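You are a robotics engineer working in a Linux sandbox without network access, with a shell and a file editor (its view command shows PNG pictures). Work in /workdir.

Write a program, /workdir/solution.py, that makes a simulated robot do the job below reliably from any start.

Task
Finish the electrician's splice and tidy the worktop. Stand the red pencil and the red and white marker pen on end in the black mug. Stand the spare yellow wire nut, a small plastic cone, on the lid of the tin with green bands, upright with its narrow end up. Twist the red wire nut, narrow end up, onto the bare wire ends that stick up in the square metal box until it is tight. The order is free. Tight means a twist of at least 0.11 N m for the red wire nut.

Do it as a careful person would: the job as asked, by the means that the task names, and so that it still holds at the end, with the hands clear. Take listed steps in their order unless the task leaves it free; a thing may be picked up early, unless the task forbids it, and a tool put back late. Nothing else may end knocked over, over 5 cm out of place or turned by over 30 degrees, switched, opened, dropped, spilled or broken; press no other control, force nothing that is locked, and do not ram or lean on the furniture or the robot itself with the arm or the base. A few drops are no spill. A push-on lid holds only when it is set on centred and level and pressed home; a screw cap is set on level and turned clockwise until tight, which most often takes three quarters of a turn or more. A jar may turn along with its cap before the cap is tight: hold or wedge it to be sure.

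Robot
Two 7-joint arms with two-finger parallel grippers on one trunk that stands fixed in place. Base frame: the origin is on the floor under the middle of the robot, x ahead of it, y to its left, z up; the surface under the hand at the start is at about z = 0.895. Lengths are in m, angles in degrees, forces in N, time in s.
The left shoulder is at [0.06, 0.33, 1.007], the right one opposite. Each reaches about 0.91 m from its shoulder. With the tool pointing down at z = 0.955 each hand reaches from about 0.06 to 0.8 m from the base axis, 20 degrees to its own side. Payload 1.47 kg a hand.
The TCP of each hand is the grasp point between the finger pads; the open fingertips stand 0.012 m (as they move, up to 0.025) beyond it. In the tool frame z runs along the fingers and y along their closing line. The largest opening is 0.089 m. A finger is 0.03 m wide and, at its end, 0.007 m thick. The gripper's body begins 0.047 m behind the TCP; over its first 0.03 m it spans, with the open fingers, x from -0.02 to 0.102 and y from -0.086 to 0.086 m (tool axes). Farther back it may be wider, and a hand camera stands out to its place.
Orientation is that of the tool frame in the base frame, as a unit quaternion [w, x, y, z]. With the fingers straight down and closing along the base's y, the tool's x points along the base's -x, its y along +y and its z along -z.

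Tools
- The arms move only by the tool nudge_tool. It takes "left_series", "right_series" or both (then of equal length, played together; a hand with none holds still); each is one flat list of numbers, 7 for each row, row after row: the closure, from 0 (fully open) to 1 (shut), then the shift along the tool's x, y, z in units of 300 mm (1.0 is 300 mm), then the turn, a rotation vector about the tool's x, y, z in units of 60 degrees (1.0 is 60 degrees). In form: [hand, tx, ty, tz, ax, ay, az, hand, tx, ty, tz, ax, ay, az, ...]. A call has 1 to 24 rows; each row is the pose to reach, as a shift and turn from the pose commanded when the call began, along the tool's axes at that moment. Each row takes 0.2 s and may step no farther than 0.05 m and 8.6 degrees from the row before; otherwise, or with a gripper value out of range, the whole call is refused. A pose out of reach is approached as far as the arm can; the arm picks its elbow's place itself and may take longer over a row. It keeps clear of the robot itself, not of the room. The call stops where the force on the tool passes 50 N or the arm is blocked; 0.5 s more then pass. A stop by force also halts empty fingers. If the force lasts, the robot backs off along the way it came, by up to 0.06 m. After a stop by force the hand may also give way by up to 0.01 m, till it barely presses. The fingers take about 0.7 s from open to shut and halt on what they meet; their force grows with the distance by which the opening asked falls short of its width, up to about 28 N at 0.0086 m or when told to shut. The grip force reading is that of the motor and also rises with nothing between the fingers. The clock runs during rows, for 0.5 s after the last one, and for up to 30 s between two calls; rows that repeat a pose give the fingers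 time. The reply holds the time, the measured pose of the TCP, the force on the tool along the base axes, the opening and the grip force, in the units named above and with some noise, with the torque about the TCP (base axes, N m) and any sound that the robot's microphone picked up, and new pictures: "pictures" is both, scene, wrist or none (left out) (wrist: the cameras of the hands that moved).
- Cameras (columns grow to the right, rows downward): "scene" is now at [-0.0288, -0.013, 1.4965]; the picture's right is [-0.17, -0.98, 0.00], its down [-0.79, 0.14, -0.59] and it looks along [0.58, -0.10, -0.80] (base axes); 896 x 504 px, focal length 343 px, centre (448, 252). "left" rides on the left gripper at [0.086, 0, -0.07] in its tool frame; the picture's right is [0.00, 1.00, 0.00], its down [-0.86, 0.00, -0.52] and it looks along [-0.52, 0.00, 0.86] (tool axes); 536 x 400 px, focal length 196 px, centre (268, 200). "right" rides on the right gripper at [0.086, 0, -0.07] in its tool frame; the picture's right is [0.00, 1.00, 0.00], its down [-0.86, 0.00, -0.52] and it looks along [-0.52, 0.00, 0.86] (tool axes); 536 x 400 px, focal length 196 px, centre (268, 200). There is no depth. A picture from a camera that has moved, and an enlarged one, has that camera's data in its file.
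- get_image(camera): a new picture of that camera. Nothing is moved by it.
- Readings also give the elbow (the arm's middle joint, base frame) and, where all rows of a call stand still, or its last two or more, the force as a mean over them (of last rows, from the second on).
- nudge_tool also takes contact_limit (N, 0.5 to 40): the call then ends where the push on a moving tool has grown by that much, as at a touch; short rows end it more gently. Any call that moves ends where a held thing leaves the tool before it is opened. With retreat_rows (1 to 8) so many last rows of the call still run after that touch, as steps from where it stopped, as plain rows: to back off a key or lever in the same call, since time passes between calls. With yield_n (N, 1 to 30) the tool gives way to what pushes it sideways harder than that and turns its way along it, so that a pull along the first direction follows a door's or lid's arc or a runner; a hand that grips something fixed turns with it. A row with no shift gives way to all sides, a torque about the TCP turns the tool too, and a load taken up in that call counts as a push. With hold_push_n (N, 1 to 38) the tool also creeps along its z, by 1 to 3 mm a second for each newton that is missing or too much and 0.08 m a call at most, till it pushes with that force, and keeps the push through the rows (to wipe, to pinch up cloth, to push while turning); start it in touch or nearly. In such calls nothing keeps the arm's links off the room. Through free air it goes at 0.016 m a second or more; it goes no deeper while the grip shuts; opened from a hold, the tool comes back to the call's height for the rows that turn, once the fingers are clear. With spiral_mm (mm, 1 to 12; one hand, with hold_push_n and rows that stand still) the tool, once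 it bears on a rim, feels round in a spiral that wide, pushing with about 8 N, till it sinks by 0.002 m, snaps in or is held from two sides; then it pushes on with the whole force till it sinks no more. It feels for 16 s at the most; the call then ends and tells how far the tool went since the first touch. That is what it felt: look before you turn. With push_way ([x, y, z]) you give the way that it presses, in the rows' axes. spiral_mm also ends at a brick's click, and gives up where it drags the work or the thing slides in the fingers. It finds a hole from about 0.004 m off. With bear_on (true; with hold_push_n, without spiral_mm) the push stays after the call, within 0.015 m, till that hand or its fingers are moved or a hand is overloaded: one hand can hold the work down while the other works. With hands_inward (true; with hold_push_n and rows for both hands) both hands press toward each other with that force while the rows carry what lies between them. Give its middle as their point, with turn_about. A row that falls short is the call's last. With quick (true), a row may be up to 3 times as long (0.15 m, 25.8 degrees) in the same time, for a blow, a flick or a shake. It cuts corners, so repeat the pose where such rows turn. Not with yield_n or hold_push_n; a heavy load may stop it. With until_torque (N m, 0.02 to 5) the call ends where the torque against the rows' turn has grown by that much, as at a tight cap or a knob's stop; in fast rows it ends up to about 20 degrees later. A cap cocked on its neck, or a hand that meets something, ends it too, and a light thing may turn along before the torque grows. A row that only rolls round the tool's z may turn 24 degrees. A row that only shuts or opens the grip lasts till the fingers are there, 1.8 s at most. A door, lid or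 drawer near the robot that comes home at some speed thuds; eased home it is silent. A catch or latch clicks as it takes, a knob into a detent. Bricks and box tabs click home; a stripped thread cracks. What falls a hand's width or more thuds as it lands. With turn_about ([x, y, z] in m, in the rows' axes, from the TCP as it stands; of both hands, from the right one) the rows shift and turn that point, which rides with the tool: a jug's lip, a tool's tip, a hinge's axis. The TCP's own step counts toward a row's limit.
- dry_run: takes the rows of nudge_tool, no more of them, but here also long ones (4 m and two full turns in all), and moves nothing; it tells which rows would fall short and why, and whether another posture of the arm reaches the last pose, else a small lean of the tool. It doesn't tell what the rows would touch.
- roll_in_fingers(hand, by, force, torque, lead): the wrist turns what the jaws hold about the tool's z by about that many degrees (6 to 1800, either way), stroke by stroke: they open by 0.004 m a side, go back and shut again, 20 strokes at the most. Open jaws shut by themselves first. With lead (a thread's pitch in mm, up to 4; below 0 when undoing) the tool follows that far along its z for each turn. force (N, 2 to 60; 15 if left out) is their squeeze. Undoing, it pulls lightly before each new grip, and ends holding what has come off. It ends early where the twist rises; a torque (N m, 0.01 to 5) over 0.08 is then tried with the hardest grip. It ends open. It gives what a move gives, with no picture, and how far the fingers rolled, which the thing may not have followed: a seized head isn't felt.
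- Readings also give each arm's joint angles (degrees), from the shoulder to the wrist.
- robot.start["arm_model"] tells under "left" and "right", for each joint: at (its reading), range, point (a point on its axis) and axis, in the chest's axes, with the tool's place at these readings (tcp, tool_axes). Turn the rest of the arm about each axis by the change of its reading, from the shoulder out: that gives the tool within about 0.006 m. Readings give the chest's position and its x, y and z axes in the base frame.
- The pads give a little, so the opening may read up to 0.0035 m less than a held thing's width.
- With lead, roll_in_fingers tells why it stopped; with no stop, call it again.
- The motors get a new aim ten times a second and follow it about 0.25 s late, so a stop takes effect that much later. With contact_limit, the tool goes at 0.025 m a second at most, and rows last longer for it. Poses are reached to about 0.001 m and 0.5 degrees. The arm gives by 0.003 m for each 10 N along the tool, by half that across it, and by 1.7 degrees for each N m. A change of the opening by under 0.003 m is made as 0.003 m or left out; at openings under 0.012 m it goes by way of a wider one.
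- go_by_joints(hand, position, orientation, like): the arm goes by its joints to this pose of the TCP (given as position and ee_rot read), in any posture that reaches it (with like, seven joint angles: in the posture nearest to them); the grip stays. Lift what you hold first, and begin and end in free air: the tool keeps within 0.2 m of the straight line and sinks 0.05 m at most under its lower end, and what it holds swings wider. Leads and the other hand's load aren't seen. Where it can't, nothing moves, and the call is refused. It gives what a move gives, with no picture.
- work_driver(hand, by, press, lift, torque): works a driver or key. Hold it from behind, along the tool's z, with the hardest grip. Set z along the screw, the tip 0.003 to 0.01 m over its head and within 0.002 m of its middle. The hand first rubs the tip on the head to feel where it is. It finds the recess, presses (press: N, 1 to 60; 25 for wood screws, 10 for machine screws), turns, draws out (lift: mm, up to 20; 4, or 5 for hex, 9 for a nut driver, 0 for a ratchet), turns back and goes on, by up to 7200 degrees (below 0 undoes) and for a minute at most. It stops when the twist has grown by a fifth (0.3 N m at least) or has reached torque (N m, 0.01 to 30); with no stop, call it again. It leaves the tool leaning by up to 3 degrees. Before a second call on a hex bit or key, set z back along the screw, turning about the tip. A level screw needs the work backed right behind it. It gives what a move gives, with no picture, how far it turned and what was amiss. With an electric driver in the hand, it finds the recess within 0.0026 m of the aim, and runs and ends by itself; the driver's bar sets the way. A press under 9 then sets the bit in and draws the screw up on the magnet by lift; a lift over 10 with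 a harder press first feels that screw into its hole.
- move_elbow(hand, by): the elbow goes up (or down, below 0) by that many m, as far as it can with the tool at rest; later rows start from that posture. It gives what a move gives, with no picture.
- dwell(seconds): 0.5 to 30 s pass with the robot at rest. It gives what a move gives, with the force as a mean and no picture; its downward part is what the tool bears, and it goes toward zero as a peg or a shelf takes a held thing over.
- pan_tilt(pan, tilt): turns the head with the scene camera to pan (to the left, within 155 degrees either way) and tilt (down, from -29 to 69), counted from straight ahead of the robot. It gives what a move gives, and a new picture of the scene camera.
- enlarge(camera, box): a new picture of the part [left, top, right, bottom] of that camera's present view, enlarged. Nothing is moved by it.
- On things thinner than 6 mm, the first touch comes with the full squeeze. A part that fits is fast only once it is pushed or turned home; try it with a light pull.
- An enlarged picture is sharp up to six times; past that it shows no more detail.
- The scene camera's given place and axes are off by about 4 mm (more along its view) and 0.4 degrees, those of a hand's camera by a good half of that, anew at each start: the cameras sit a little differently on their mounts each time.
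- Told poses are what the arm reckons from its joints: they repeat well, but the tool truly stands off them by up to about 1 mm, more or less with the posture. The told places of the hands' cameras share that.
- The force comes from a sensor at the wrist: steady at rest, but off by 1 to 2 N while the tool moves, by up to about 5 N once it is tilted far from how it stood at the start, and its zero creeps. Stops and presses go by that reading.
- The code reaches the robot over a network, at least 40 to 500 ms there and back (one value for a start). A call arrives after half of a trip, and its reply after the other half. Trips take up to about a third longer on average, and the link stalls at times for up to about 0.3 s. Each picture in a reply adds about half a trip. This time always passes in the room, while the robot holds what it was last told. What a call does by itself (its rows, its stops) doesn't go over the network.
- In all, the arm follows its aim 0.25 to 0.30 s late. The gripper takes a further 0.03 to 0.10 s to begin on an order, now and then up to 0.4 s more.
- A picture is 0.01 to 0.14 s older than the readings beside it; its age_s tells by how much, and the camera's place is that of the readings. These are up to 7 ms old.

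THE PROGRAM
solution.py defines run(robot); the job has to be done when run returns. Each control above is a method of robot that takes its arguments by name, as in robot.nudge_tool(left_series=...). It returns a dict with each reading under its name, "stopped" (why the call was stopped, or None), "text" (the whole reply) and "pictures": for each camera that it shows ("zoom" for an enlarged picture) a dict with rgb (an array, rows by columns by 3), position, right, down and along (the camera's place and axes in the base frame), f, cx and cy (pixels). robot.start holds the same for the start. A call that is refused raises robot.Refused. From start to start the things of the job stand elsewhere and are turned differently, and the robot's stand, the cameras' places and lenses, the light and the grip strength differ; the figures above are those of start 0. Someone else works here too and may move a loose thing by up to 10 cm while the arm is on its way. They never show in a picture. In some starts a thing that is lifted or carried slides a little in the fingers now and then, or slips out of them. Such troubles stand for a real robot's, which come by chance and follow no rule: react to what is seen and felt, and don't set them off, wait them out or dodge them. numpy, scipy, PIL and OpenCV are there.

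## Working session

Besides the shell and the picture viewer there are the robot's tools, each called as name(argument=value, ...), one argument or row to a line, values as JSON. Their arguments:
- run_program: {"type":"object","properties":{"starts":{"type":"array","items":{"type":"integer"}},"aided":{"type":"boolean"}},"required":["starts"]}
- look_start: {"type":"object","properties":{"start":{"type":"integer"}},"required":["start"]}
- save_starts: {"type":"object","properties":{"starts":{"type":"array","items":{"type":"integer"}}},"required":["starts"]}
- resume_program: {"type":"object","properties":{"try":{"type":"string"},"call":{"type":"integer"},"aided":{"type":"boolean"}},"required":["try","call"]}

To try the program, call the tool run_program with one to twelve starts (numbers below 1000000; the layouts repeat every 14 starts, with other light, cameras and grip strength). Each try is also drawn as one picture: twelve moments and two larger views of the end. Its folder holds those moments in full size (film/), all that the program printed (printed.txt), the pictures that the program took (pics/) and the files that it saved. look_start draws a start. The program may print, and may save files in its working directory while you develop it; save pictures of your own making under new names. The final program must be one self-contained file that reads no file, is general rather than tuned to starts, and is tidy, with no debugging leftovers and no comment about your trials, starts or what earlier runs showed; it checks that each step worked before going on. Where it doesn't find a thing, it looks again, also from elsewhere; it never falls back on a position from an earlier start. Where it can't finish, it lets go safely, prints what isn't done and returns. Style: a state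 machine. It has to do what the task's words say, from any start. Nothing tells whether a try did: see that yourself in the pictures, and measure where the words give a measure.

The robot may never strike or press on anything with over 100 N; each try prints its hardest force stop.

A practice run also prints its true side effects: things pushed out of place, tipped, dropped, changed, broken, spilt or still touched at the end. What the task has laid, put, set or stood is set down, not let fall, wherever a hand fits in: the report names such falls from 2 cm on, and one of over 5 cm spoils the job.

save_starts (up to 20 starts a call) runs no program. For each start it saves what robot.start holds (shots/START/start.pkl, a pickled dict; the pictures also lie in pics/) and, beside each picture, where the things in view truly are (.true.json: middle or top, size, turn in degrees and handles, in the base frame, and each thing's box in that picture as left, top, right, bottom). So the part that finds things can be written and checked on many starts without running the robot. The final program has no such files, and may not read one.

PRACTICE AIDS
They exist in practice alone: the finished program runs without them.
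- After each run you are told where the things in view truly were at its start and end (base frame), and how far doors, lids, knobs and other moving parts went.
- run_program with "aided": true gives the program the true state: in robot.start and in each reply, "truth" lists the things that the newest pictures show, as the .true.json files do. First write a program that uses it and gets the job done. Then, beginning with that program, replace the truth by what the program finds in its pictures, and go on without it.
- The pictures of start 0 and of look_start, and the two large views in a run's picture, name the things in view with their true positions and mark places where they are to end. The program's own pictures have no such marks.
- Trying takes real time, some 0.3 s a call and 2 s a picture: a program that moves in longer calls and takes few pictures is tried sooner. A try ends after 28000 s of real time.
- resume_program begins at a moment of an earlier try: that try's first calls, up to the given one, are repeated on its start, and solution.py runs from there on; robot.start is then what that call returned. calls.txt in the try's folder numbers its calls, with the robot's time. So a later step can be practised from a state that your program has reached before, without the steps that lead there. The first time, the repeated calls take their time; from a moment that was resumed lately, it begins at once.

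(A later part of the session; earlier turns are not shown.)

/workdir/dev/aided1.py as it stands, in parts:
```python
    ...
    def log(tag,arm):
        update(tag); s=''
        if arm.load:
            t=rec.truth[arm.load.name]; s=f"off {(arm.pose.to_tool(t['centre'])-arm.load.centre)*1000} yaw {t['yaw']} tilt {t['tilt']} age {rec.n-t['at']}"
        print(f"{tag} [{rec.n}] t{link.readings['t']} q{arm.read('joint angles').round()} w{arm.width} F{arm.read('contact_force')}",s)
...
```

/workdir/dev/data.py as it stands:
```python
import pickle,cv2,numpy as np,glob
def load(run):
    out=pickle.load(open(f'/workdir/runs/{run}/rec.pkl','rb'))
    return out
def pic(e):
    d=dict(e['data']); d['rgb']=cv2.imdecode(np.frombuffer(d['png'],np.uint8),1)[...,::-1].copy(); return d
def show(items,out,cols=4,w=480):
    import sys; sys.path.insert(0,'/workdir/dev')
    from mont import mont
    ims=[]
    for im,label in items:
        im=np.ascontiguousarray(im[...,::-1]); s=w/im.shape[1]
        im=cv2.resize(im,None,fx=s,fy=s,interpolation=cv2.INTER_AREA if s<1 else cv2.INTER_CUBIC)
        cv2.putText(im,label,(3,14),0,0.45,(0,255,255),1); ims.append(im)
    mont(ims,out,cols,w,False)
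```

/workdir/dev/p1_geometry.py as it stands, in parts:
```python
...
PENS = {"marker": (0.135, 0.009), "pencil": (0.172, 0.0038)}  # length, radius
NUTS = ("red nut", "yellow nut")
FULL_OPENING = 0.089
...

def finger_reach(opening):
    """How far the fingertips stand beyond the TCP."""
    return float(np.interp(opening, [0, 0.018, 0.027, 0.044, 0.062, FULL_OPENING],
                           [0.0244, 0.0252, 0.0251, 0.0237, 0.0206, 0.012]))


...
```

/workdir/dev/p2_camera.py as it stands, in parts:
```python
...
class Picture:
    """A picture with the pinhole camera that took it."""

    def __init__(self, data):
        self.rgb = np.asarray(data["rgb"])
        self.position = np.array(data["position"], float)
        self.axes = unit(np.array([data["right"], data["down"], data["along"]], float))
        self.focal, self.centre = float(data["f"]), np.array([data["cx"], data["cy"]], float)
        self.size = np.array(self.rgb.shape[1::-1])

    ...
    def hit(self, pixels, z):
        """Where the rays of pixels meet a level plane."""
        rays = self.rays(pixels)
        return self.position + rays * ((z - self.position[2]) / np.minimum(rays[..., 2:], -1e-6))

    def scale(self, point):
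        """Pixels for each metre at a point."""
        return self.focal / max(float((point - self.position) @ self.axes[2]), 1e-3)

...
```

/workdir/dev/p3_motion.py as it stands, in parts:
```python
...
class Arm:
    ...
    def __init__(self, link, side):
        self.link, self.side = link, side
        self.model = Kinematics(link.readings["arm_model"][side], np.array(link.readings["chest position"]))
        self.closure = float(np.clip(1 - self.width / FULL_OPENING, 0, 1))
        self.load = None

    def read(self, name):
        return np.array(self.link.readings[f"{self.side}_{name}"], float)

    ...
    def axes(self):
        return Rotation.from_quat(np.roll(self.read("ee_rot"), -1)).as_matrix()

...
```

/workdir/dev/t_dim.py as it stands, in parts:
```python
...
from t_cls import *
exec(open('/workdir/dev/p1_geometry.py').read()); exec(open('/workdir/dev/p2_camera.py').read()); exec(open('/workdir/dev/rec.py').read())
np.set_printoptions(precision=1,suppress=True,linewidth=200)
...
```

```bash
cd /workdir; mkdir -p dev/old; cp dev/p1_geometry.py dev/p2_camera.py dev/p3_motion.py dev/old/
python3 - <<'EOF'
s=open('/workdir/dev/p1_geometry.py').read()
head='''"""Twists the red wire nut onto the splice, stands the yellow one on the tin, and the two pens in the mug.

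Things are found by fitting their painted shapes to the pictures: roughly with the head camera, then
closely with a hand's camera. The job itself is the state machine Job, at the end of the file.
Lengths are in metres, angles in degrees, forces in newtons.
"""

import itertools
from dataclasses import dataclass, field, replace

import cv2
import numpy as np
from scipy.spatial.transform import Rotation

TABLE = 0.895
WORKTOP = np.array([[0.27, -0.66], [0.83, 0.66]])  # the part of the bench that is searched
NUT_HEIGHT, NUT_BASE, NUT_TOP = 0.026, 0.0074, 0.0042
MUG_HEIGHT, MUG_RADIUS, MUG_BORE, MUG_FLOOR = 0.095, 0.039, 0.034, 0.007
TIN_HEIGHT, TIN_RADIUS = 0.120, 0.054
BOX_HEIGHT, BOX_HALF = 0.040, 0.050
WIRE_HEIGHT, WIRE_BARE, WIRE_RADIUS = 0.073, 0.011, 0.0018
SIZES = {  # length along the axis, and radius
    "red nut": (NUT_HEIGHT, NUT_BASE), "yellow nut": (NUT_HEIGHT, NUT_BASE),
    "marker": (0.135, 0.009), "pencil": (0.172, 0.0038), "wire": (WIRE_BARE, WIRE_RADIUS),
    "tin": (2 * TIN_RADIUS, TIN_RADIUS), "mug": (2 * MUG_RADIUS, MUG_RADIUS), "box": (2 * BOX_HALF, BOX_HALF),
}
NUTS, PENS, VESSELS = ("red nut", "yellow nut"), ("marker", "pencil"), ("tin", "mug", "box")
FULL_OPENING, FINGER_HALF = 0.089, 0.015
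UP = np.array([0.0, 0.0, 1.0])


class Trouble(Exception):
    """A step did not work out."""


# ----------------------------------------------------------------- geometry

def unit(v):
    return v / np.linalg.norm(v, axis=-1, keepdims=True)


def wrap(angle):
    return (angle + 180.0) % 360.0 - 180.0


def heading(angle):
    """Level unit vectors for angles counted from the base's x axis."""
    a = np.radians(angle)
    return np.stack([np.cos(a), np.sin(a), np.zeros_like(a)], -1)


def bearing(v):
    return np.degrees(np.arctan2(v[..., 1], v[..., 0]))


def level(v):
    return np.asarray(v) * [1.0, 1.0, 0.0]


def apart(a, b):
    """The distance between points as seen from above."""
    return np.linalg.norm(level(a - b), axis=-1)


def at_height(point, z):
    return level(point) + UP * z


def turn(axis, radians):
    return Rotation.from_rotvec(np.multiply.outer(radians, axis)).as_matrix()


def grid(*axes):
    return np.array(list(itertools.product(*axes)), float)


def on_worktop(points):
    return ((points[..., :2] > WORKTOP[0]) & (points[..., :2] < WORKTOP[1])).all(-1)


@dataclass
class Pose:
    """The place of the TCP and the tool's axes, as columns."""
    position: np.ndarray
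    axes: np.ndarray

    @classmethod
    def facing(cls, yaw, tilt=0.0):
        """The pose at the origin with the camera on the side of yaw and the fingers swung toward it by tilt."""
        side, t = heading(yaw), np.radians(tilt)
        x, z = side * np.cos(t) + UP * np.sin(t), side * np.sin(t) - UP * np.cos(t)
        return cls(np.zeros(3), np.stack([x, np.cross(z, x), z], 1))

    @property
    def yaw(self):
        return float(bearing(self.axes[:, 1])) + 90.0

    @property
    def tilt(self):
        return float(np.degrees(np.arctan2(self.axes[2, 0], -self.axes[2, 2])))

    def shifted(self, shift):
        return Pose(self.position + shift, self.axes)

    def with_point(self, in_tool, in_base):
        """The pose, shifted so that a point of the tool lies on a point of the room."""
        return self.shifted(in_base - self.to_base(in_tool))

    def to_base(self, points):
        return self.position + np.asarray(points) @ self.axes.T

    def to_tool(self, points):
        return (np.asarray(points) - self.position) @ self.axes

    def spin_to(self, other):
        return Rotation.from_matrix(self.axes.T @ other.axes).as_rotvec(degrees=True)


@dataclass
class Thing:
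    """A thing in the base frame, and how well it fitted its last picture.

    A pen's or nut's axis runs along it, toward the nut's narrow end. A vessel's centre lies on
    the table, and its axis is level: toward the mug's handle, or along a wall of the box.
    """
    name: str
    centre: np.ndarray
    axis: np.ndarray = field(default_factory=UP.copy)
    score: float = 0.0

    @property
    def length(self):
        return SIZES[self.name][0]

    @property
    def radius(self):
        return SIZES[self.name][1]

    @property
    def ends(self):
        return self.centre + np.outer([-0.5, 0.5], self.axis) * self.length

    @property
    def upright(self):
        return abs(self.axis[2]) > 0.7

    @property
    def top(self):
        """The middle of a vessel's top."""
        return self.centre + UP * {"tin": TIN_HEIGHT, "mug": MUG_HEIGHT, "box": WIRE_HEIGHT}[self.name]

    def shifted(self, shift):
        return replace(self, centre=self.centre + shift)

    def with_ends(self, first, second):
        axis = unit(second - first)
        return replace(self, centre=(first + second) / 2, axis=axis)

    def distance(self, points):
        """How far points are from the thing's surface; below zero inside."""
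        d = points - self.centre
        along = d @ self.axis
        if self.name not in VESSELS:
            nearest = np.clip(along, -self.length / 2, self.length / 2)[..., None] * self.axis
            return np.linalg.norm(d - nearest, axis=-1) - self.radius
        radial, across, z = np.hypot(d[..., 0], d[..., 1]), d @ np.cross(UP, self.axis), d[..., 2]

        def solid(aside, above):
            return np.minimum(np.maximum(aside, above), 0) + np.hypot(np.maximum(aside, 0), np.maximum(above, 0))

        if self.name == "tin":
            return solid(radial - TIN_RADIUS, z - TIN_HEIGHT)
        if self.name == "mug":
            wall = solid(np.maximum(radial - MUG_RADIUS, MUG_BORE - radial), z - MUG_HEIGHT)
            handle = solid(np.maximum(abs(along - 0.057) - 0.021, abs(across) - 0.009), z - MUG_HEIGHT + 0.005)
            return np.minimum(wall, handle)
        walls = solid(np.maximum(abs(along), abs(across)) - BOX_HALF, z - BOX_HEIGHT)
        return np.minimum(walls, solid(radial - 0.005, z - WIRE_HEIGHT))


'''
tail=s[s.index('def finger_reach'):]
open('/workdir/dev/p1_geometry.py','w').write(head+tail)
EOF
cat > dev/p2_vision.py <<'EOF'


# ------------------------------------------------------------------- vision

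RING = heading(np.arange(0, 360, 15.0))
NUT_RINGS = [(-NUT_HEIGHT / 2, NUT_BASE), (-0.008, NUT_BASE), (NUT_HEIGHT / 2, NUT_TOP)]
PAINT = {  # for each part of a thing: its shade, and its rings as place along the thing and radius
    "red nut": [("red", NUT_RINGS)],
    "yellow nut": [("yellow", NUT_RINGS)],
    "wire": [("copper", [(-WIRE_BARE / 2, WIRE_RADIUS), (WIRE_BARE / 2, WIRE_RADIUS)])],
    "marker": [("red", [(-0.0675, 0.008), (-0.06, 0.008)]), ("pale", [(-0.06, 0.0083), (0.019, 0.0083)]),
               ("red", [(0.021, 0.009), (0.0675, 0.009)])],
    "pencil": [("plain", [(-0.076, 0.0037), (-0.063, 0.0037)]), ("red", [(-0.063, 0.0036), (0.072, 0.0036)])],
    "tin": [("green", [(0.012, TIN_RADIUS), (0.0215, TIN_RADIUS)]), ("pale", [(0.0215, TIN_RADIUS), (0.0835, TIN_RADIUS)]),
            ("green", [(0.0835, TIN_RADIUS), (0.106, TIN_RADIUS)]), ("plain", [(0.106, TIN_RADIUS), (TIN_HEIGHT, TIN_RADIUS)])],
    "mug": [("dark", [(0.002, 0.037), (MUG_HEIGHT - 0.002, MUG_RADIUS)]), ("pale", [(MUG_HEIGHT - 0.001, MUG_RADIUS)]),
            ("plain", [(MUG_HEIGHT, MUG_BORE)])],
}
HANDLE = [(0.04, 0.082), (0.062, 0.08), (0.072, 0.055), (0.06, 0.028), (0.04, 0.02)]  # out from the mug's axis, and up
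SURROUND = {  # the shade that must not go on beyond the outline, and how far out that is checked
    "red nut": ("red", 0.004), "yellow nut": ("yellow", 0.004), "wire": ("copper", 0.0015),
    "marker": ("red", 0.005), "pencil": ("red", 0.004),
    "tin": ("marked", 0.01), "mug": ("plain", 0.01), "box": ("plain", 0.01),
}
SURE, POSSIBLE = 0.55, 0.3


def ramp(values, zero, one):
    return np.clip((values - zero) / (one - zero), 0, 1)


def shades_of(rgb):
    """For each shade, how much each pixel has it, judged against the colour of the bench's wood."""
    r, g, b = np.log(cv2.GaussianBlur(rgb.astype(np.float32), (0, 0), 0.8) + 6).transpose(2, 0, 1)
    colour = np.stack([r - g, g - b, (r + g + b) / 3], -1)
    sample = colour[::3, ::3].reshape(-1, 3)
    wood = sample[((sample > [0.05, 0.15, 3.9]) & (sample < [0.5, 0.55, 9.0])).all(1)]
    wood = np.median(wood, 0) if len(wood) > 0.1 * len(sample) else np.array([0.21, 0.29, 4.8])
    redder, yellower, lighter = (colour - wood.astype(np.float32)).transpose(2, 0, 1)
    grey = ramp(redder + yellower, -0.12, -0.3) * ramp(redder, -0.55, -0.4)
    dark = ramp(lighter, -0.6, -1.0) * ramp(abs(redder + 0.1) + abs(yellower + 0.1), 0.7, 0.45)
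    shades = {
        "red": ramp(redder, 0.25, 0.5) * ramp(yellower, 0.6, 0.3),
        "yellow": ramp(yellower, 0.45, 0.75) * ramp(redder, 0.6, 0.4),
        "green": ramp(redder, -0.35, -0.6) * ramp(yellower, -0.2, -0.05),
        "copper": ramp(r - g, 0.25, 0.42) * ramp(r - b, 0.4, 0.65) * ramp(g - b, 0.0, 0.1),
        "pale": grey * ramp(lighter, -0.9, -0.5),
        "dark": dark,
        "plain": np.maximum(grey, dark),
    }
    shades["marked"] = np.maximum.reduce([shades[s] for s in ("red", "yellow", "green", "plain")])
    return shades


def painted_parts(thing):
    """The convex parts of a thing: a shade and corner points for each."""
    axis = UP if thing.name in VESSELS else thing.axis
    out = thing.axis if thing.name in VESSELS else unit(np.cross(axis, UP if abs(axis[2]) < 0.9 else [1.0, 0, 0]))
    frame = np.array([out, np.cross(axis, out), axis])
    if thing.name == "box":
        square = np.vstack([corner * 0.9 + RING * 0.1 for corner in grid([-1, 1], [-1, 1], [0])]) * BOX_HALF
        parts = [("pale", np.vstack([square, square + UP * BOX_HEIGHT])), ("plain", square * 0.94 + UP * BOX_HEIGHT)]
    else:
        parts = [(shade, np.vstack([RING * radius + UP * place for place, radius in rings]))
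                 for shade, rings in PAINT[thing.name]]
    if thing.name == "mug":
        bends = [np.array([x, 0, z]) + grid(*[[-0.004, 0.004]] * 3) for x, z in HANDLE]
        parts = [("dark", np.vstack(pair)) for pair in zip(bends, bends[1:])] + parts
    return [(shade, thing.centre + points @ frame) for shade, points in parts]


def outline(thing):
    return np.vstack([points for _, points in painted_parts(thing)])


class Picture:
    """A picture with the pinhole camera that took it."""

    def __init__(self, rgb, position, axes, focal, centre):
        self.rgb, self.position, self.axes, self.focal, self.centre = rgb, position, axes, focal, centre
        self.size = np.array(rgb.shape[1::-1])
        self.pyramid = []

    @classmethod
    def of(cls, data, offset=0.0):
        return cls(np.asarray(data["rgb"]), np.array(data["position"], float) + offset,
                   unit(np.array([data["right"], data["down"], data["along"]], float)),
                   float(data["f"]), np.array([data["cx"], data["cy"]], float))

    def project(self, points):
        local = (np.asarray(points) - self.position) @ self.axes.T
        return self.centre + self.focal * local[..., :2] / np.maximum(local[..., 2:], 1e-3)

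    def hit(self, pixels, z):
        """Where the rays of pixels meet a level plane."""
        rays = (np.asarray(pixels, float) - self.centre) / self.focal @ self.axes[:2] + self.axes[2]
        return self.position + rays * ((z - self.position[2]) / np.minimum(rays[..., 2:], -1e-6))

    def scale(self, point):
        """Pixels for each metre at a point."""
        return self.focal / max(float((point - self.position) @ self.axes[2]), 1e-3)

    def shows(self, points):
        pixels = self.project(points)
        return ((pixels >= 0) & (pixels < self.size)).all(-1)

    def shade(self, name, halvings=0):
        """The map of a shade, at the picture's size halved so many times."""
        if not self.pyramid:
            self.pyramid.append(shades_of(self.rgb))
        while len(self.pyramid) <= halvings:
            self.pyramid.append({n: cv2.resize(m, None, fx=0.5, fy=0.5, interpolation=cv2.INTER_AREA)
                                 for n, m in self.pyramid[-1].items()})
        return self.pyramid[halvings][name]

    def shade_at(self, name, points):
        """The shade at which points of the room are seen; zero beyond the picture's edge."""
        x, y = np.moveaxis(np.clip(self.project(points), 0, self.size - 1).astype(int), -1, 0)
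        return self.shade(name)[y, x] * self.shows(points)

    def match(self, thing, grain):
        """From 0 to 1: how well the picture shows the thing as it is placed, seen with pixels of about grain."""
        scale = self.scale(thing.centre)
        halvings = int(np.clip(np.log2(grain * scale), 0, 5))
        parts = painted_parts(thing)
        if thing.name not in VESSELS:
            parts.sort(key=lambda part: -np.linalg.norm(part[1].mean(0) - self.position))
        polygons = [self.project(points) / 2 ** halvings - 0.5 for _, points in parts]
        beyond, width = SURROUND[thing.name]
        width, corners = max(2, round(width * scale / 2 ** halvings)), np.vstack(polygons)
        low, high = np.floor(corners.min(0) - width).astype(int), np.ceil(corners.max(0) + width + 1).astype(int)
        first, last = np.maximum(low, 0), np.minimum(high, self.shade(beyond, halvings).shape[::-1])
        if (last <= first).any() or (high - low).max() > 1500:
            return 0.0
        labels = np.zeros((high - low)[::-1], np.uint8)
        for label, polygon in enumerate(polygons, 1):
            cv2.fillConvexPoly(labels, cv2.convexHull(np.round((polygon - low) * 16).astype(np.int32)), label, shift=4)
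        areas = np.bincount(labels.ravel(), minlength=len(parts) + 1)[1:]
        (x0, y0), (x1, y1), (u0, v0), (u1, v1) = first, last, first - low, last - low
        rim = (cv2.dilate(labels, np.ones((2 * width + 1,) * 2, np.uint8)) > 0) & (labels == 0)

        def total(shade, mask):
            return float(self.shade(shade, halvings)[y0:y1, x0:x1][mask[v0:v1, u0:u1]].sum())

        totals = np.array([total(shade, labels == label) for label, (shade, _) in enumerate(parts, 1)])
        inside = (totals / np.sqrt(areas + 1)).sum() / np.sqrt(areas + 1).sum()
        return float(inside * (1 - total(beyond, rim) / rim.sum()))


def fit(picture, thing, freedoms, step, finest):
    """Moves a thing to where it best matches a picture; each freedom shifts its two ends."""
    while True:
        grain = min(step, thing.radius / 2)
        thing, improved = replace(thing, score=picture.match(thing, grain)), True
        while improved:
            improved = False
            for freedom, sign in itertools.product(freedoms(thing), (1, -1)):
                trial = thing.with_ends(*(thing.ends + sign * step * np.array(freedom)))
                trial.score = picture.match(trial, grain)
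                if trial.score > thing.score + 1e-5:
                    thing, improved = trial, True
        if step <= finest:
            return thing
        step /= 2


def sliding(thing):
    """The freedoms of a thing that rests on something level."""
    along = heading(bearing(thing.axis))
    across = np.cross(UP, along)
    turning = [] if thing.upright or thing.name == "tin" else [(across, -across)]
    return [(along, along), (across, across), (along + across,) * 2, (along - across,) * 2, *turning]


def best_fits(picture, guesses, freedoms=sliding, count=3):
    """Fits the most promising of the guesses that lie apart; the best fit comes first."""
    if not guesses:
        return []
    radius, chosen = guesses[0].radius, []
    for guess in sorted(guesses, key=lambda g: -picture.match(g, min(radius / 2, 0.005))):
        if all(abs(guess.ends - other.ends).max() > guess.length / 2 for other in chosen):
            chosen.append(guess)
            if len(chosen) == count:
                break
    step, finest = min(guesses[0].length / 8, 0.008), min(radius / 30 if guesses[0].upright else radius / 8, 0.001)
    return sorted((fit(picture, g, freedoms, step, finest) for g in chosen), key=lambda t: -t.score)


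def blobs(picture, shade, z, least, most):
    """Patches of a shade as points on a level plane, if their area in square metres is within bounds."""
    count, labels, stats, middles = cv2.connectedComponentsWithStats((picture.shade(shade) > 0.5).astype(np.uint8))
    for label in range(1, count):
        x, y, w, h, area = stats[label]
        if least < area / picture.scale(picture.hit(middles[label], z)) ** 2 < most and area > 3:
            rows, columns = np.nonzero(labels[y:y + h, x:x + w] == label)
            yield picture.hit(np.stack([columns + x + 0.5, rows + y + 0.5], 1), z)


def guesses_for(picture, name):
    """Rough placings of a thing on the table, wherever the picture has its colour."""
    if name in VESSELS:
        spots = grid(np.arange(*WORKTOP[:, 0], 0.015), np.arange(*WORKTOP[:, 1], 0.015), [TABLE])
        shape = Thing(name, np.zeros(3), heading(0.0))
        inner = np.vstack([RING[::3] * shape.radius * 0.6 + shape.top * share for share in (0.3, 0.55, 0.9)])
        around = RING * shape.radius * 1.7 + shape.top * 0.4
        filled = picture.shade_at("marked", spots[:, None] + inner).mean(1)
        promise = filled - 0.5 * picture.shade_at("marked", spots[:, None] + around).mean(1)
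        spots = spots[[i for i in np.argsort(-promise)[:250] if filled[i] > 0.5]]
        return [Thing(name, spot, heading(yaw)) for spot in spots for yaw in ((0.0, 30.0, 60.0) if name == "box" else (0.0,))]
    guesses = []
    if name in NUTS:
        for points in blobs(picture, SURROUND[name][0], TABLE + 0.01, 4e-5, 9e-4):
            middle = points.mean(0)
            guesses.append(Thing(name, at_height(middle, TABLE + NUT_HEIGHT / 2)))
            guesses += [Thing(name, at_height(middle, TABLE + 0.0062), unit(heading(yaw) - 0.13 * UP))
                        for yaw in np.arange(0, 360, 30.0)]
    else:
        for points in blobs(picture, "red", TABLE + SIZES[name][1], 1e-4, 2.5e-3):
            middle = points.mean(0)
            line = np.linalg.eigh(np.cov(points.T))[1][:, 2]
            for axis in (line, -line):
                reach = (points - middle) @ axis
                shifts = [-0.044] if name == "marker" else [reach.max() - 0.072, reach.min() + 0.063]
                guesses += [Thing(name, middle + axis * shift, axis) for shift in shifts]
    return [g for g in guesses if on_worktop(g.centre)]


def find_on_table(picture, name, near=None, within=0.13):
    """Fits of a thing that stands or lies on the table, best first."""
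    guesses = [g for g in guesses_for(picture, name) if near is None or apart(g.centre, near) < within]
    found = best_fits(picture, guesses, count=6 if name in NUTS else 3)
    if name == "mug":
        found = [best_fits(picture, [replace(m, axis=way) for way in RING], count=1)[0] for m in found]
    for thing in found if name in NUTS else []:
        beside = thing.centre + np.vstack([RING * 0.019, RING * 0.024])
        thing.score *= (1 - 0.6 * picture.shade_at("marked", beside).mean()) * (1.0 if thing.upright else 0.97)
    return sorted((t for t in found if t.score > POSSIBLE), key=lambda t: -t.score)
EOF
cat > dev/common.py <<'EOF'
import sys,time; sys.path.insert(0,'/workdir/dev')
from data import *
for f in ('p1_geometry','p2_vision'): exec(open(f'/workdir/dev/{f}.py').read())
np.set_printoptions(precision=1,suppress=True,linewidth=200)
def true_thing(name,t):
    c=np.array(t.get('centre',t.get('top')),float)
    if name in PENS: return Thing(name,c,heading(t['yaw'])*np.cos(np.radians(t['tilt']))+UP*np.sin(np.radians(t['tilt'])))
    if name in NUTS: return Thing(name,c)
    return Thing(name,at_height(c,TABLE),heading(t['yaw']))
def draw(P,things):
    im=P.rgb.copy()
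    for t in things:
        for sh,pts in painted_parts(t):
            cv2.polylines(im,[cv2.convexHull(np.round((P.project(pts)-.5)*16).astype(np.int32))],True,(0,255,255),1,cv2.LINE_AA,4)
    return im
RUNS=[1,2,3,6,7,8,9,10,11,12]
EOF
cat > dev/t_find.py <<'EOF'
exec(open('/workdir/dev/common.py').read())
import collections
out=collections.defaultdict(list)
for r in RUNS:
    R=load(f'009_start{r}')
    for name in VESSELS+PENS+NUTS:
        T=true_thing(name,R[6]['truth'][name]) if name in R[6]['truth'] else true_thing(name,[e for e in R if name in e['truth']][0]['truth'][name])
        t0=time.time(); F=[]
        for i in (4,5,6): F+=find_on_table(Picture.of(pic(R[i])),name)
        good=[f for f in F if apart(f.centre,T.centre)<0.02]; bad=[f for f in F if apart(f.centre,T.centre)>0.04]
        g=max(good,key=lambda f:f.score,default=None); b=max(bad,key=lambda f:f.score,default=None)
        out[name].append(f"{r:2d} {name:10s} "+(f"{g.score:.2f} err {(g.centre-T.centre)[:2]*1000} dyaw {wrap(bearing(g.axis)-bearing(T.axis)):.0f} up {g.upright}" if g else 'MISSED')+(f"   | bad {b.score:.2f} {b.centre[:2]*100}" if b else '')+f"  {time.time()-t0:.1f}s")
for n in out: print('\n'.join(out[n]))
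EOF
python3 dev/t_find.py
```

```text
 1 tin        0.48 err [ 2. -4.] dyaw -96 up False   | bad 0.33 [59.  15.9]  0.5s
 2 tin        0.72 err [-8.  3.] dyaw 3 up False   | bad 0.32 [ 69.4 -10.7]  0.5s
 3 tin        0.75 err [ 0. -4.] dyaw -99 up False   | bad 0.31 [ 65.4 -10.3]  0.5s
 6 tin        0.90 err [ 1. 10.] dyaw -105 up False   | bad 0.32 [59.5 18.6]  0.5s
 7 tin        0.66 err [ 1. -3.] dyaw -59 up False   | bad 0.40 [42.3 15.6]  0.6s
 8 tin        0.88 err [ 1. -9.] dyaw -107 up False   | bad 0.39 [65.4 12.6]  0.5s
 9 tin        0.82 err [2. 1.] dyaw 136 up False   | bad 0.31 [52.2  8.1]  0.5s
10 tin        0.83 err [3. 2.] dyaw 93 up False   | bad 0.32 [65.  15.7]  0.5s
11 tin        0.52 err [-5. 11.] dyaw 15 up False   | bad 0.41 [ 68.5 -10.6]  0.5s
12 tin        0.84 err [ 7. -4.] dyaw 69 up False   | bad 0.31 [60.4 15.2]  0.5s
 1 mug        0.70 err [ 0.7 -1.6] dyaw -136 up False   | bad 0.35 [69.4 -9.1]  1.0s
 2 mug        0.87 err [-9.3 -1.3] dyaw -176 up False   | bad 0.41 [71.4 40.4]  1.1s
 3 mug        0.62 err [-8.8 -3. ] dyaw 2 up False   | bad 0.45 [52.7 26.4]  1.1s
 6 mug        0.85 err [1.8 8.3] dyaw 1 up False   | bad 0.50 [71.9 45.7]  1.0s
 7 mug        0.82 err [ 0.2 -8.6] dyaw -1 up False   | bad 0.40 [ 54.  -20.2]  1.0s
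 8 mug        0.76 err [-2.7 -9.3] dyaw -2 up False   | bad 0.39 [69.5 -9.4]  1.2s
 9 mug        0.77 err [-2.8  0.4] dyaw 2 up False   | bad 0.52 [70.9 39.2]  1.0s
10 mug        0.66 err [-2.  -2.2] dyaw 0 up False   | bad 0.49 [71.4 39.6]  1.0s
11 mug        0.85 err [-10.3  -2.8] dyaw 16 up False   | bad 0.46 [68.6 46.2]  1.1s
12 mug        0.67 err [4.7 1.3] dyaw -2 up False   | bad 0.50 [71.  43.5]  1.0s
 1 box        0.77 err [ 1. -2.] dyaw -178 up False   | bad 0.66 [ 78.1 -24. ]  0.7s
 2 box        0.63 err [-14.1  -3.2] dyaw 90 up False   | bad 0.73 [76.1 -4.4]  0.8s
 3 box        MISSED   | bad 0.70 [ 77.5 -10.9]  0.8s
 6 box        0.59 err [1. 9.] dyaw -179 up False   | bad 0.77 [ 63.  -34.9]  0.7s
 7 box        0.79 err [ 4. -6.] dyaw 90 up False   | bad 0.65 [ 75.9 -28.8]  0.8s
 8 box        0.71 err [-4. -9.] dyaw -89 up False   | bad 0.80 [ 61.2 -32.8]  0.8s
 9 box        MISSED   | bad 0.69 [ 77.6 -10.9]  0.7s
10 box        MISSED   | bad 0.70 [ 77.7 -10.9]  0.8s
11 box        0.79 err [-8.3  2.9] dyaw -178 up False   | bad 0.73 [72.4 13.3]  0.8s
12 box        0.70 err [3.9 9.7] dyaw 177 up False   | bad 0.68 [ 67.8 -42.9]  0.7s
 1 marker     0.88 err [-1.3 -1.9] dyaw 0 up False   | bad 0.44 [ 81.9 -31.4]  0.4s
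 2 marker     0.90 err [-12.4   0.5] dyaw -0 up False   | bad 0.46 [ 75.7 -44.9]  0.3s
 3 marker     0.91 err [-9.2 -4.6] dyaw -0 up False   | bad 0.45 [ 82.  -31.9]  0.3s
 6 marker     0.89 err [1.  8.3] dyaw -0 up False   | bad 0.45 [ 81.8 -24.9]  0.3s
 7 marker     0.89 err [ 1.4 -6.1] dyaw -0 up False   | bad 0.47 [42.2 -6.1]  0.3s
 8 marker     0.67 err [ -8.1 -10.7] dyaw -5 up False   | bad 0.54 [63.   9.4]  0.3s
 9 marker     0.92 err [-2.4  2.4] dyaw 0 up False   | bad 0.43 [ 80.7 -31. ]  0.4s
10 marker     0.89 err [-1.3 -2.5] dyaw -1 up False   | bad 0.44 [ 81.9 -31.3]  0.3s
11 marker     0.89 err [-10.4  -0.4] dyaw 0 up False   | bad 0.57 [51.4 16.2]  0.3s
12 marker     0.92 err [7.1 3.7] dyaw -0 up False   | bad 0.49 [58.5 16.4]  0.3s
 1 pencil     0.87 err [ 1.9 -5.8] dyaw -0 up False   | bad 0.47 [54.7 43.8]  0.4s
 2 pencil     0.85 err [-10.7   1.1] dyaw 0 up False   | bad 0.45 [ 81.  -34.6]  0.3s
 3 pencil     0.78 err [-5.8 -2.6] dyaw 0 up False   | bad 0.41 [51.6 41.9]  0.3s
 6 pencil     0.66 err [ 0.1 10.2] dyaw -0 up False   | bad 0.47 [ 83.  -29.2]  0.3s
 7 pencil     0.80 err [ 1.4 -3.8] dyaw -0 up False   | bad 0.45 [62.8 33.4]  0.3s
 8 pencil     0.87 err [-0.6 -8.9] dyaw 1 up False   | bad 0.42 [ 62.5 -10.7]  0.3s
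 9 pencil     0.88 err [0.6 3.5] dyaw 1 up False   | bad 0.47 [ 82.7 -34.5]  0.3s
10 pencil     0.86 err [1.1 0.8] dyaw -0 up False   | bad 0.45 [56.  32.5]  0.3s
11 pencil     MISSED   | bad 0.57 [ 80.1 -31.5]  0.3s
12 pencil     0.82 err [5.5 0.7] dyaw 0 up False   | bad 0.49 [ 81.3 -46.2]  0.3s
 1 red nut    0.92 err [ 0.1 -3.2] dyaw 0 up True   | bad 0.61 [51.4 29.1]  0.3s
 2 red nut    0.89 err [-9.6  0.9] dyaw 0 up True   | bad 0.45 [57.9 19.3]  0.4s
 3 red nut    0.89 err [-5.7 -2.4] dyaw 0 up True   | bad 0.41 [57.1  2.5]  0.3s
 6 red nut    0.90 err [1.  9.1] dyaw 0 up True   | bad 0.48 [59.8  5.6]  0.4s
 7 red nut    0.89 err [ 7.1 -4. ] dyaw 4 up False   | bad 0.54 [60.8 32.9]  0.4s
 8 red nut    0.90 err [-2.  -8.4] dyaw 0 up True   | bad 0.44 [ 62.4 -10.7]  0.3s
 9 red nut    0.90 err [-1.5  2. ] dyaw 0 up True   | bad 0.46 [51.6 17.3]  0.3s
10 red nut    0.89 err [ 0.5 -1.2] dyaw 0 up True   | bad 0.53 [50.8 18.8]  0.4s
11 red nut    0.89 err [-6.6  2.4] dyaw 0 up True   | bad 0.47 [38.1  5.7]  0.3s
12 red nut    0.91 err [5.8 0.6] dyaw 0 up True   | bad 0.42 [ 82.8 -30.5]  0.4s
 1 yellow nut 0.73 err [ 8.3 -6.1] dyaw -11 up False   | bad 0.43 [ 70.6 -28.7]  0.3s
 2 yellow nut 0.80 err [-2.1 -1.1] dyaw -27 up False   | bad 0.40 [ 69.8 -28.4]  0.3s
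 3 yellow nut 0.73 err [-2.4 -3.4] dyaw 0 up True   | bad 0.34 [ 71.6 -29.3]  0.3s
 6 yellow nut 0.79 err [7.2 7.5] dyaw -23 up False   | bad 0.42 [ 70.8 -22.6]  0.3s
 7 yellow nut 0.79 err [ 7.1 -5.4] dyaw -41 up False  0.4s
 8 yellow nut 0.84 err [ 6.4 -9.7] dyaw -9 up False   | bad 0.37 [ 75.5 -29.2]  0.3s
 9 yellow nut 0.46 err [ 8.8 -0.4] dyaw -35 up False   | bad 0.41 [ 72.7 -28.7]  0.3s
10 yellow nut 0.87 err [ 8.4 -1.6] dyaw -32 up False   | bad 0.40 [ 70.8 -28.5]  0.3s
11 yellow nut 0.85 err [0.  6.5] dyaw -16 up False   | bad 0.41 [ 64.9 -22.7]  0.3s
12 yellow nut 0.74 err [12.1 -4.3] dyaw -23 up False   | bad 0.43 [ 73.2 -24.2]  0.3s
```

```bash
cd /workdir; python3 - <<'EOF'
p='/workdir/dev/p2_vision.py'; s=open(p).read()
s=s.replace('''    "tin": ("marked", 0.01), "mug": ("plain", 0.01), "box": ("plain", 0.01),''','''    "tin": ("tinny", 0.01), "mug": ("dim", 0.01), "box": ("dim", 0.01),''')
s=s.replace('''    shades["marked"] =''','''    shades["dim"] = shades["plain"] * (1 - 0.65 * ramp(lighter, -0.25, 0.1))
    shades["tinny"] = np.maximum(shades["green"], 0.5 * shades["plain"])
    shades["marked"] =''')
s=s.replace('''("plain", square * 0.94 + UP * BOX_HEIGHT)''','''("dim", square * 0.94 + UP * BOX_HEIGHT)''')
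s=s.replace("(1.0 if thing.upright else 0.97)","(1.0 if thing.upright else 0.87)")
s=s.replace('''        filled = picture.shade_at("marked", spots[:, None] + inner).mean(1)
        promise = filled - 0.5 * picture.shade_at("marked", spots[:, None] + around).mean(1)
        spots = spots[[i for i in np.argsort(-promise)[:250] if filled[i] > 0.5]]
''','''        filled = picture.shade_at("marked", spots[:, None] + inner).mean(1)
        promise = filled - 0.5 * picture.shade_at("marked", spots[:, None] + around).mean(1)
        spots = spots[[i for i in np.argsort(-promise)[:400] if filled[i] > 0.5]]
''')
s=s.replace("count=6 if name in NUTS else 3)","count=6 if name in NUTS else 4)")
open(p,'w').write(s)
EOF
cat > dev/t_wrist.py <<'EOF'
exec(open('/workdir/dev/common.py').read())
import collections
out=collections.defaultdict(list)
for r in RUNS:
    R=load(f'009_start{r}')
    for e in R:
        w=e['tag'].split(' ',1)
        if w[0] not in('look','hover') and e['tag']!='over tin': continue
        name=w[1]; T=true_thing(name,e['truth'][name]); P=Picture.of(pic(e))
        F=find_on_table(P,name,T.centre)
        good=[f for f in F if apart(f.centre,T.centre)<0.02]; bad=[f for f in F if apart(f.centre,T.centre)>0.03]
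        g=max(good,key=lambda f:f.score,default=None); b=max(bad,key=lambda f:f.score,default=None)
        out[e['tag'],e['cam']=='zoom'].append((r,g.score if g else 0,apart(g.centre,T.centre)*1000 if g else 99,abs(wrap(bearing(g.axis)-bearing(T.axis))) if g else 0,g.upright if g else 0,b.score if b else 0))
for k in sorted(out):
    a=np.array(out[k],float); print(k); print('  run  ',a[:,0].astype(int)); print('  score',(a[:,1]*100).astype(int)); print('  bad  ',(a[:,5]*100).astype(int)); print('  err  ',a[:,2])
    if 'nut' in k[0]: print('  up',a[:,4].astype(int))
    elif 'tin' not in k[0]: print('  yaw',a[:,3].astype(int))
EOF
python3 dev/t_find.py | head -30; python3 dev/t_wrist.py
```

```text
 1 tin        0.60 err [ 2. -4.] dyaw -96 up False   | bad 0.38 [59.  15.9]  0.6s
 2 tin        0.84 err [-8.  3.] dyaw 3 up False   | bad 0.42 [ 67.7 -36.2]  0.6s
 3 tin        0.84 err [ 0. -4.] dyaw -99 up False   | bad 0.37 [64.  15.9]  0.6s
 6 tin        0.92 err [ 1. 10.] dyaw -105 up False   | bad 0.40 [63.9 19.8]  0.6s
 7 tin        0.78 err [ 1. -3.] dyaw -59 up False   | bad 0.51 [42.4 15.7]  0.6s
 8 tin        0.92 err [ 1. -9.] dyaw -107 up False   | bad 0.45 [65.4 12.6]  0.6s
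 9 tin        0.89 err [2. 1.] dyaw 136 up False   | bad 0.39 [ 40.6 -32.5]  0.6s
10 tin        0.86 err [3. 2.] dyaw 93 up False   | bad 0.43 [64.3 10.7]  0.6s
11 tin        0.82 err [-5. 10.] dyaw 15 up False   | bad 0.47 [ 68.3 -10.7]  0.7s
12 tin        0.88 err [ 7. -4.] dyaw 69 up False   | bad 0.39 [ 63.8 -41.7]  0.6s
 1 mug        0.71 err [ 0.  -1.6] dyaw -136 up False   | bad 0.44 [69.4 -9.3]  1.4s
 2 mug        0.87 err [-9.8 -2.1] dyaw -179 up False   | bad 0.44 [69.2  6.4]  1.4s
 3 mug        0.64 err [-9.  -3.5] dyaw 2 up False   | bad 0.49 [63.2 15. ]  1.4s
 6 mug        0.86 err [0.6 7.5] dyaw 1 up False   | bad 0.50 [71.9 45.7]  1.3s
 7 mug        0.82 err [ 0.1 -9. ] dyaw -1 up False   | bad 0.43 [ 54.  -20.2]  1.4s
 8 mug        0.76 err [-1.  -8.9] dyaw 149 up False   | bad 0.45 [69.4 -9.4]  1.4s
 9 mug        0.78 err [-3.7 -0.4] dyaw 2 up False   | bad 0.52 [70.9 39.2]  1.3s
10 mug        0.76 err [-1.4 -2.8] dyaw 135 up False   | bad 0.49 [71.4 39.5]  1.3s
11 mug        0.87 err [-10.4  -2.3] dyaw 31 up False   | bad 0.46 [68.6 46.2]  1.5s
12 mug        0.76 err [6.1 1.1] dyaw -0 up False   | bad 0.46 [72.5 44.6]  1.4s
 1 box        0.77 err [ 0.2 -1.5] dyaw -87 up False   | bad 0.58 [78.7 26.6]  0.9s
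 2 box        0.61 err [-14.1  -3.3] dyaw 90 up False   | bad 0.65 [ 72.2 -38. ]  1.0s
 3 box        0.52 err [-2. -3.] dyaw -180 up False   | bad 0.64 [77.7 26.5]  1.1s
 6 box        0.68 err [3.8 9.1] dyaw -89 up False   | bad 0.78 [ 63.1 -34.8]  1.0s
 7 box        0.78 err [ 0.  -6.1] dyaw 90 up False   | bad 0.71 [ 75.  -28.1]  1.0s
 8 box        0.72 err [-2.7 -8.4] dyaw 2 up False   | bad 0.81 [ 61.2 -32.7]  1.0s
 9 box        0.65 err [-2.9  2.7] dyaw -179 up False   | bad 0.72 [ 54.8 -43.4]  0.9s
10 box        0.61 err [ 2.5 -1. ] dyaw 94 up False   | bad 0.70 [ 66.2 -36. ]  0.9s
11 box        0.77 err [-8.3  2.9] dyaw -178 up False   | bad 0.59 [72.5 31.7]  1.0s
12 box        0.68 err [ 5.4 -0.2] dyaw 179 up False   | bad 0.69 [ 67.5 -43. ]  1.0s
('hover marker', True)
  run   [ 1  2  3  6  7  8  9 11 12]
  score [82 87 85 88 84 85 83 89 88]
  bad   [ 0 53 34 40 30  0  0 35 30]
  err   [3.6 2.4 2.6 1.3 4.3 1.8 1.7 0.8 0.7]
  yaw [0 0 0 0 0 0 1 0 0]
('hover pencil', True)
  run   [2 3]
  score [90 80]
  bad   [0 0]
  err   [2.7 0.8]
  yaw [0 0]
('hover red nut', True)
  run   [ 1  2  3  6  7  8  9 10 11 12]
  score [79 90 74 90 89 90 88 92 69 93]
  bad   [ 0  0  0  0  0  0 35  0  0  0]
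  err   [3.7 1.7 0.8 3.  2.9 2.2 2.  3.5 3.3 3.9]
  up [1 1 1 1 1 1 1 1 1 1]
('hover yellow nut', True)
  run   [ 1  2  3  6  7  8  9 10 11 12]
  score [82 75 86 81 59 82 73 83 76 79]
  bad   [0 0 0 0 0 0 0 0 0 0]
  err   [2.7 2.1 2.5 1.3 3.6 0.3 1.  2.  2.2 6.3]
  up [1 1 1 1 1 1 1 1 1 1]
('look box', False)
  run   [ 1  2  3  6  7  8  9 10 11 12]
  score [92 89 62 87 75 92 77 75 93 83]
  bad   [45 40 41 38 37 38 42 45  0 35]
  err   [1.9 2.2 1.1 2.7 3.  2.2 1.  2.7 1.1 0.4]
  yaw [179  90 179  90  89  89  88 178  90 179]
('look box', True)
  run   [ 1  2  3  6  7  8  9 10 11 12]
  score [91 82 78 86 79 87 82 84 92 88]
  bad   [ 0  0  0  0 48  0  0  0  0 40]
  err   [1.6 1.7 1.3 2.1 3.1 2.1 0.9 2.7 1.7 0.9]
  yaw [ 89  89  89 179 179  89 179  89 179 179]
('look marker', False)
  run   [ 1  2  3  6  7  8  9 10 11 12]
  score [86 83 85 80 81 83 82 83 89 87]
  bad   [33 32 32 32  0 31 30 31 34 32]
  err   [1.5 2.9 2.3 2.7 5.2 1.8 1.8 3.7 2.4 2.4]
  yaw [0 0 0 0 0 1 0 0 0 1]
('look marker', True)
  run   [ 1  2  3  6  7  8  9 10 11 12]
  score [88 87 89 87 86 84 85 88 91 90]
  bad   [34 57 34 33 32 33 31 33 35 33]
  err   [0.8 2.3 3.  3.  5.  2.2 2.3 3.3 2.8 1.5]
  yaw [0 0 0 0 0 1 1 1 0 0]
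('look mug', False)
  run   [ 1  1  2  2  3  3  3  6  7  8  9  9 10 11 12]
  score [61 74 76 70 72 69 55 71 84 81 81 75 81 77 77]
  bad   [47 41 43 43 43 45 45 32 41 36 39 35 54 41 46]
  err   [2.2 2.6 3.  1.7 2.1 1.5 1.5 3.  3.  2.5 0.9 0.9 2.3 1.9 1.2]
  yaw [142   0   0   0   1   0  11   0   0   0   0   1   0   1   0]
('look mug', True)
  run   [ 1  1  2  2  3  3  3  6  7  8  9  9 10 11 12]
  score [62 67 75 69 76 71 57 67 83 79 75 72 80 76 77]
  bad   [40  0 40 45 38 35  0 42 37 35 34 34  0 34 47]
  err   [3.2 2.3 2.6 1.9 0.2 1.2 1.2 2.5 3.5 2.4 1.4 1.3 1.9 2.7 1.4]
  yaw [142   0   0   0   1   0  10   1   0   2   1   1   0   0   1]
('look pencil', False)
  run   [1 2 3 9]
  score [70 72 57 79]
  bad   [0 0 0 0]
  err   [2.4 2.  1.  0.3]
  yaw [0 0 0 0]
('look pencil', True)
  run   [1 2 3 9]
  score [85 88 74 84]
  bad   [0 0 0 0]
  err   [2.2 1.5 0.6 0.9]
  yaw [0 0 0 0]
('look red nut', False)
  run   [ 1  2  3  6  7  8  9 10 11 12]
  score [71 69 63 69 69 65 64 65 65 72]
  bad   [ 0 54  0  0  0  0 55 36 31 38]
  err   [1.6 1.3 3.  2.  3.8 2.2 1.  2.7 2.8 1.4]
  up [1 1 1 1 1 1 1 1 1 1]
('look red nut', True)
  run   [ 1  2  3  6  7  8  9 10 11 12]
  score [84 81 80 79 82 76 81 79 65 78]
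  bad   [ 0  0 49  0  0  0 67  0  0 41]
  err   [2.3 1.4 1.  2.1 3.3 2.2 0.8 2.9 1.6 0.4]
  up [1 1 1 1 1 1 1 1 1 1]
('look tin', False)
  run   [ 1  2  3  6  7  8  9 10 11 12]
  score [90 91 90 88 84 77 77 88 92 88]
  bad   [ 0  0  0 41  0 45 50 37 54 36]
  err   [1.4 2.2 3.2 2.2 5.7 1.4 1.4 2.2 3.2 3. ]
('look tin', True)
  run   [ 1  2  3  6  7  8  9 10 11 12]
  score [92 93 92 91 85 84 84 91 94 90]
  bad   [0 0 0 0 0 0 0 0 0 0]
  err   [1.  2.2 3.2 2.2 5.7 1.  1.  2.2 3.2 3. ]
('look yellow nut', False)
  run   [ 1  2  3  6  7  8  9 10 11 12]
  score [50  0 55 58 35 49 54 36 40 45]
  bad   [ 0  0  0 34  0  0  0  0 39  0]
  err   [ 0.9 99.   2.3  0.9  2.4  0.3  0.7  5.3  1.1  7.2]
  up [1 0 1 1 1 1 1 1 1 1]
('look yellow nut', True)
  run   [ 1  2  3  6  7  8  9 10 11 12]
  score [68 63 59 69 53 67 66 64 68 70]
  bad   [ 0  0  0 41  0  0  0  0  0  0]
  err   [2.  1.4 1.6 0.8 3.9 1.4 0.4 3.8 1.8 4.7]
  up [1 1 1 1 1 1 1 1 1 1]
('over tin', True)
  run   [ 1  1  2  2  3  3  6  6  7  7  8  8  9  9 10 10 11 11 12 12]
  score [71 71 68 68 59 58 55 55 62 62 60 59 61 61 55 55 66 66 47 48]
  bad   [42 42 45 45 45 45 51 51 40 40 50 50 43 43 44 44 43 43 45 45]
  err   [0.  0.  2.  2.  3.6 3.6 3.6 3.6 5.4 5.4 1.4 1.4 2.  2.2 4.5 3.6 2.2 2.  4.  5.1]
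```

```bash
cd /workdir; cat > dev/t_y.py <<'EOF'
exec(open('/workdir/dev/common.py').read())
items=[]
for r in RUNS:
    R=load(f'009_start{r}')
    for tag in ('look yellow nut','look red nut'):
      for e in R:
        if e['tag']==tag and e['cam']=='zoom':
            P=Picture.of(pic(e)); rr,g,b=np.log(cv2.GaussianBlur(P.rgb.astype(np.float32),(0,0),.8)+6).transpose(2,0,1); y=g-b-np.median(g-b)
            im=cv2.applyColorMap(np.clip(y*255,0,255).astype(np.uint8),cv2.COLORMAP_JET)[...,::-1]
            if 'yellow' in tag: items.append((P.rgb[100:300,168:368],str(r))); items.append((im[100:300,168:368],str(r)))
            else: items.append((im[50:350,118:418],str(r)))
show(items,'v/a.png',9,210)
EOF
python3 dev/t_y.py
```

```text
(no output)
```

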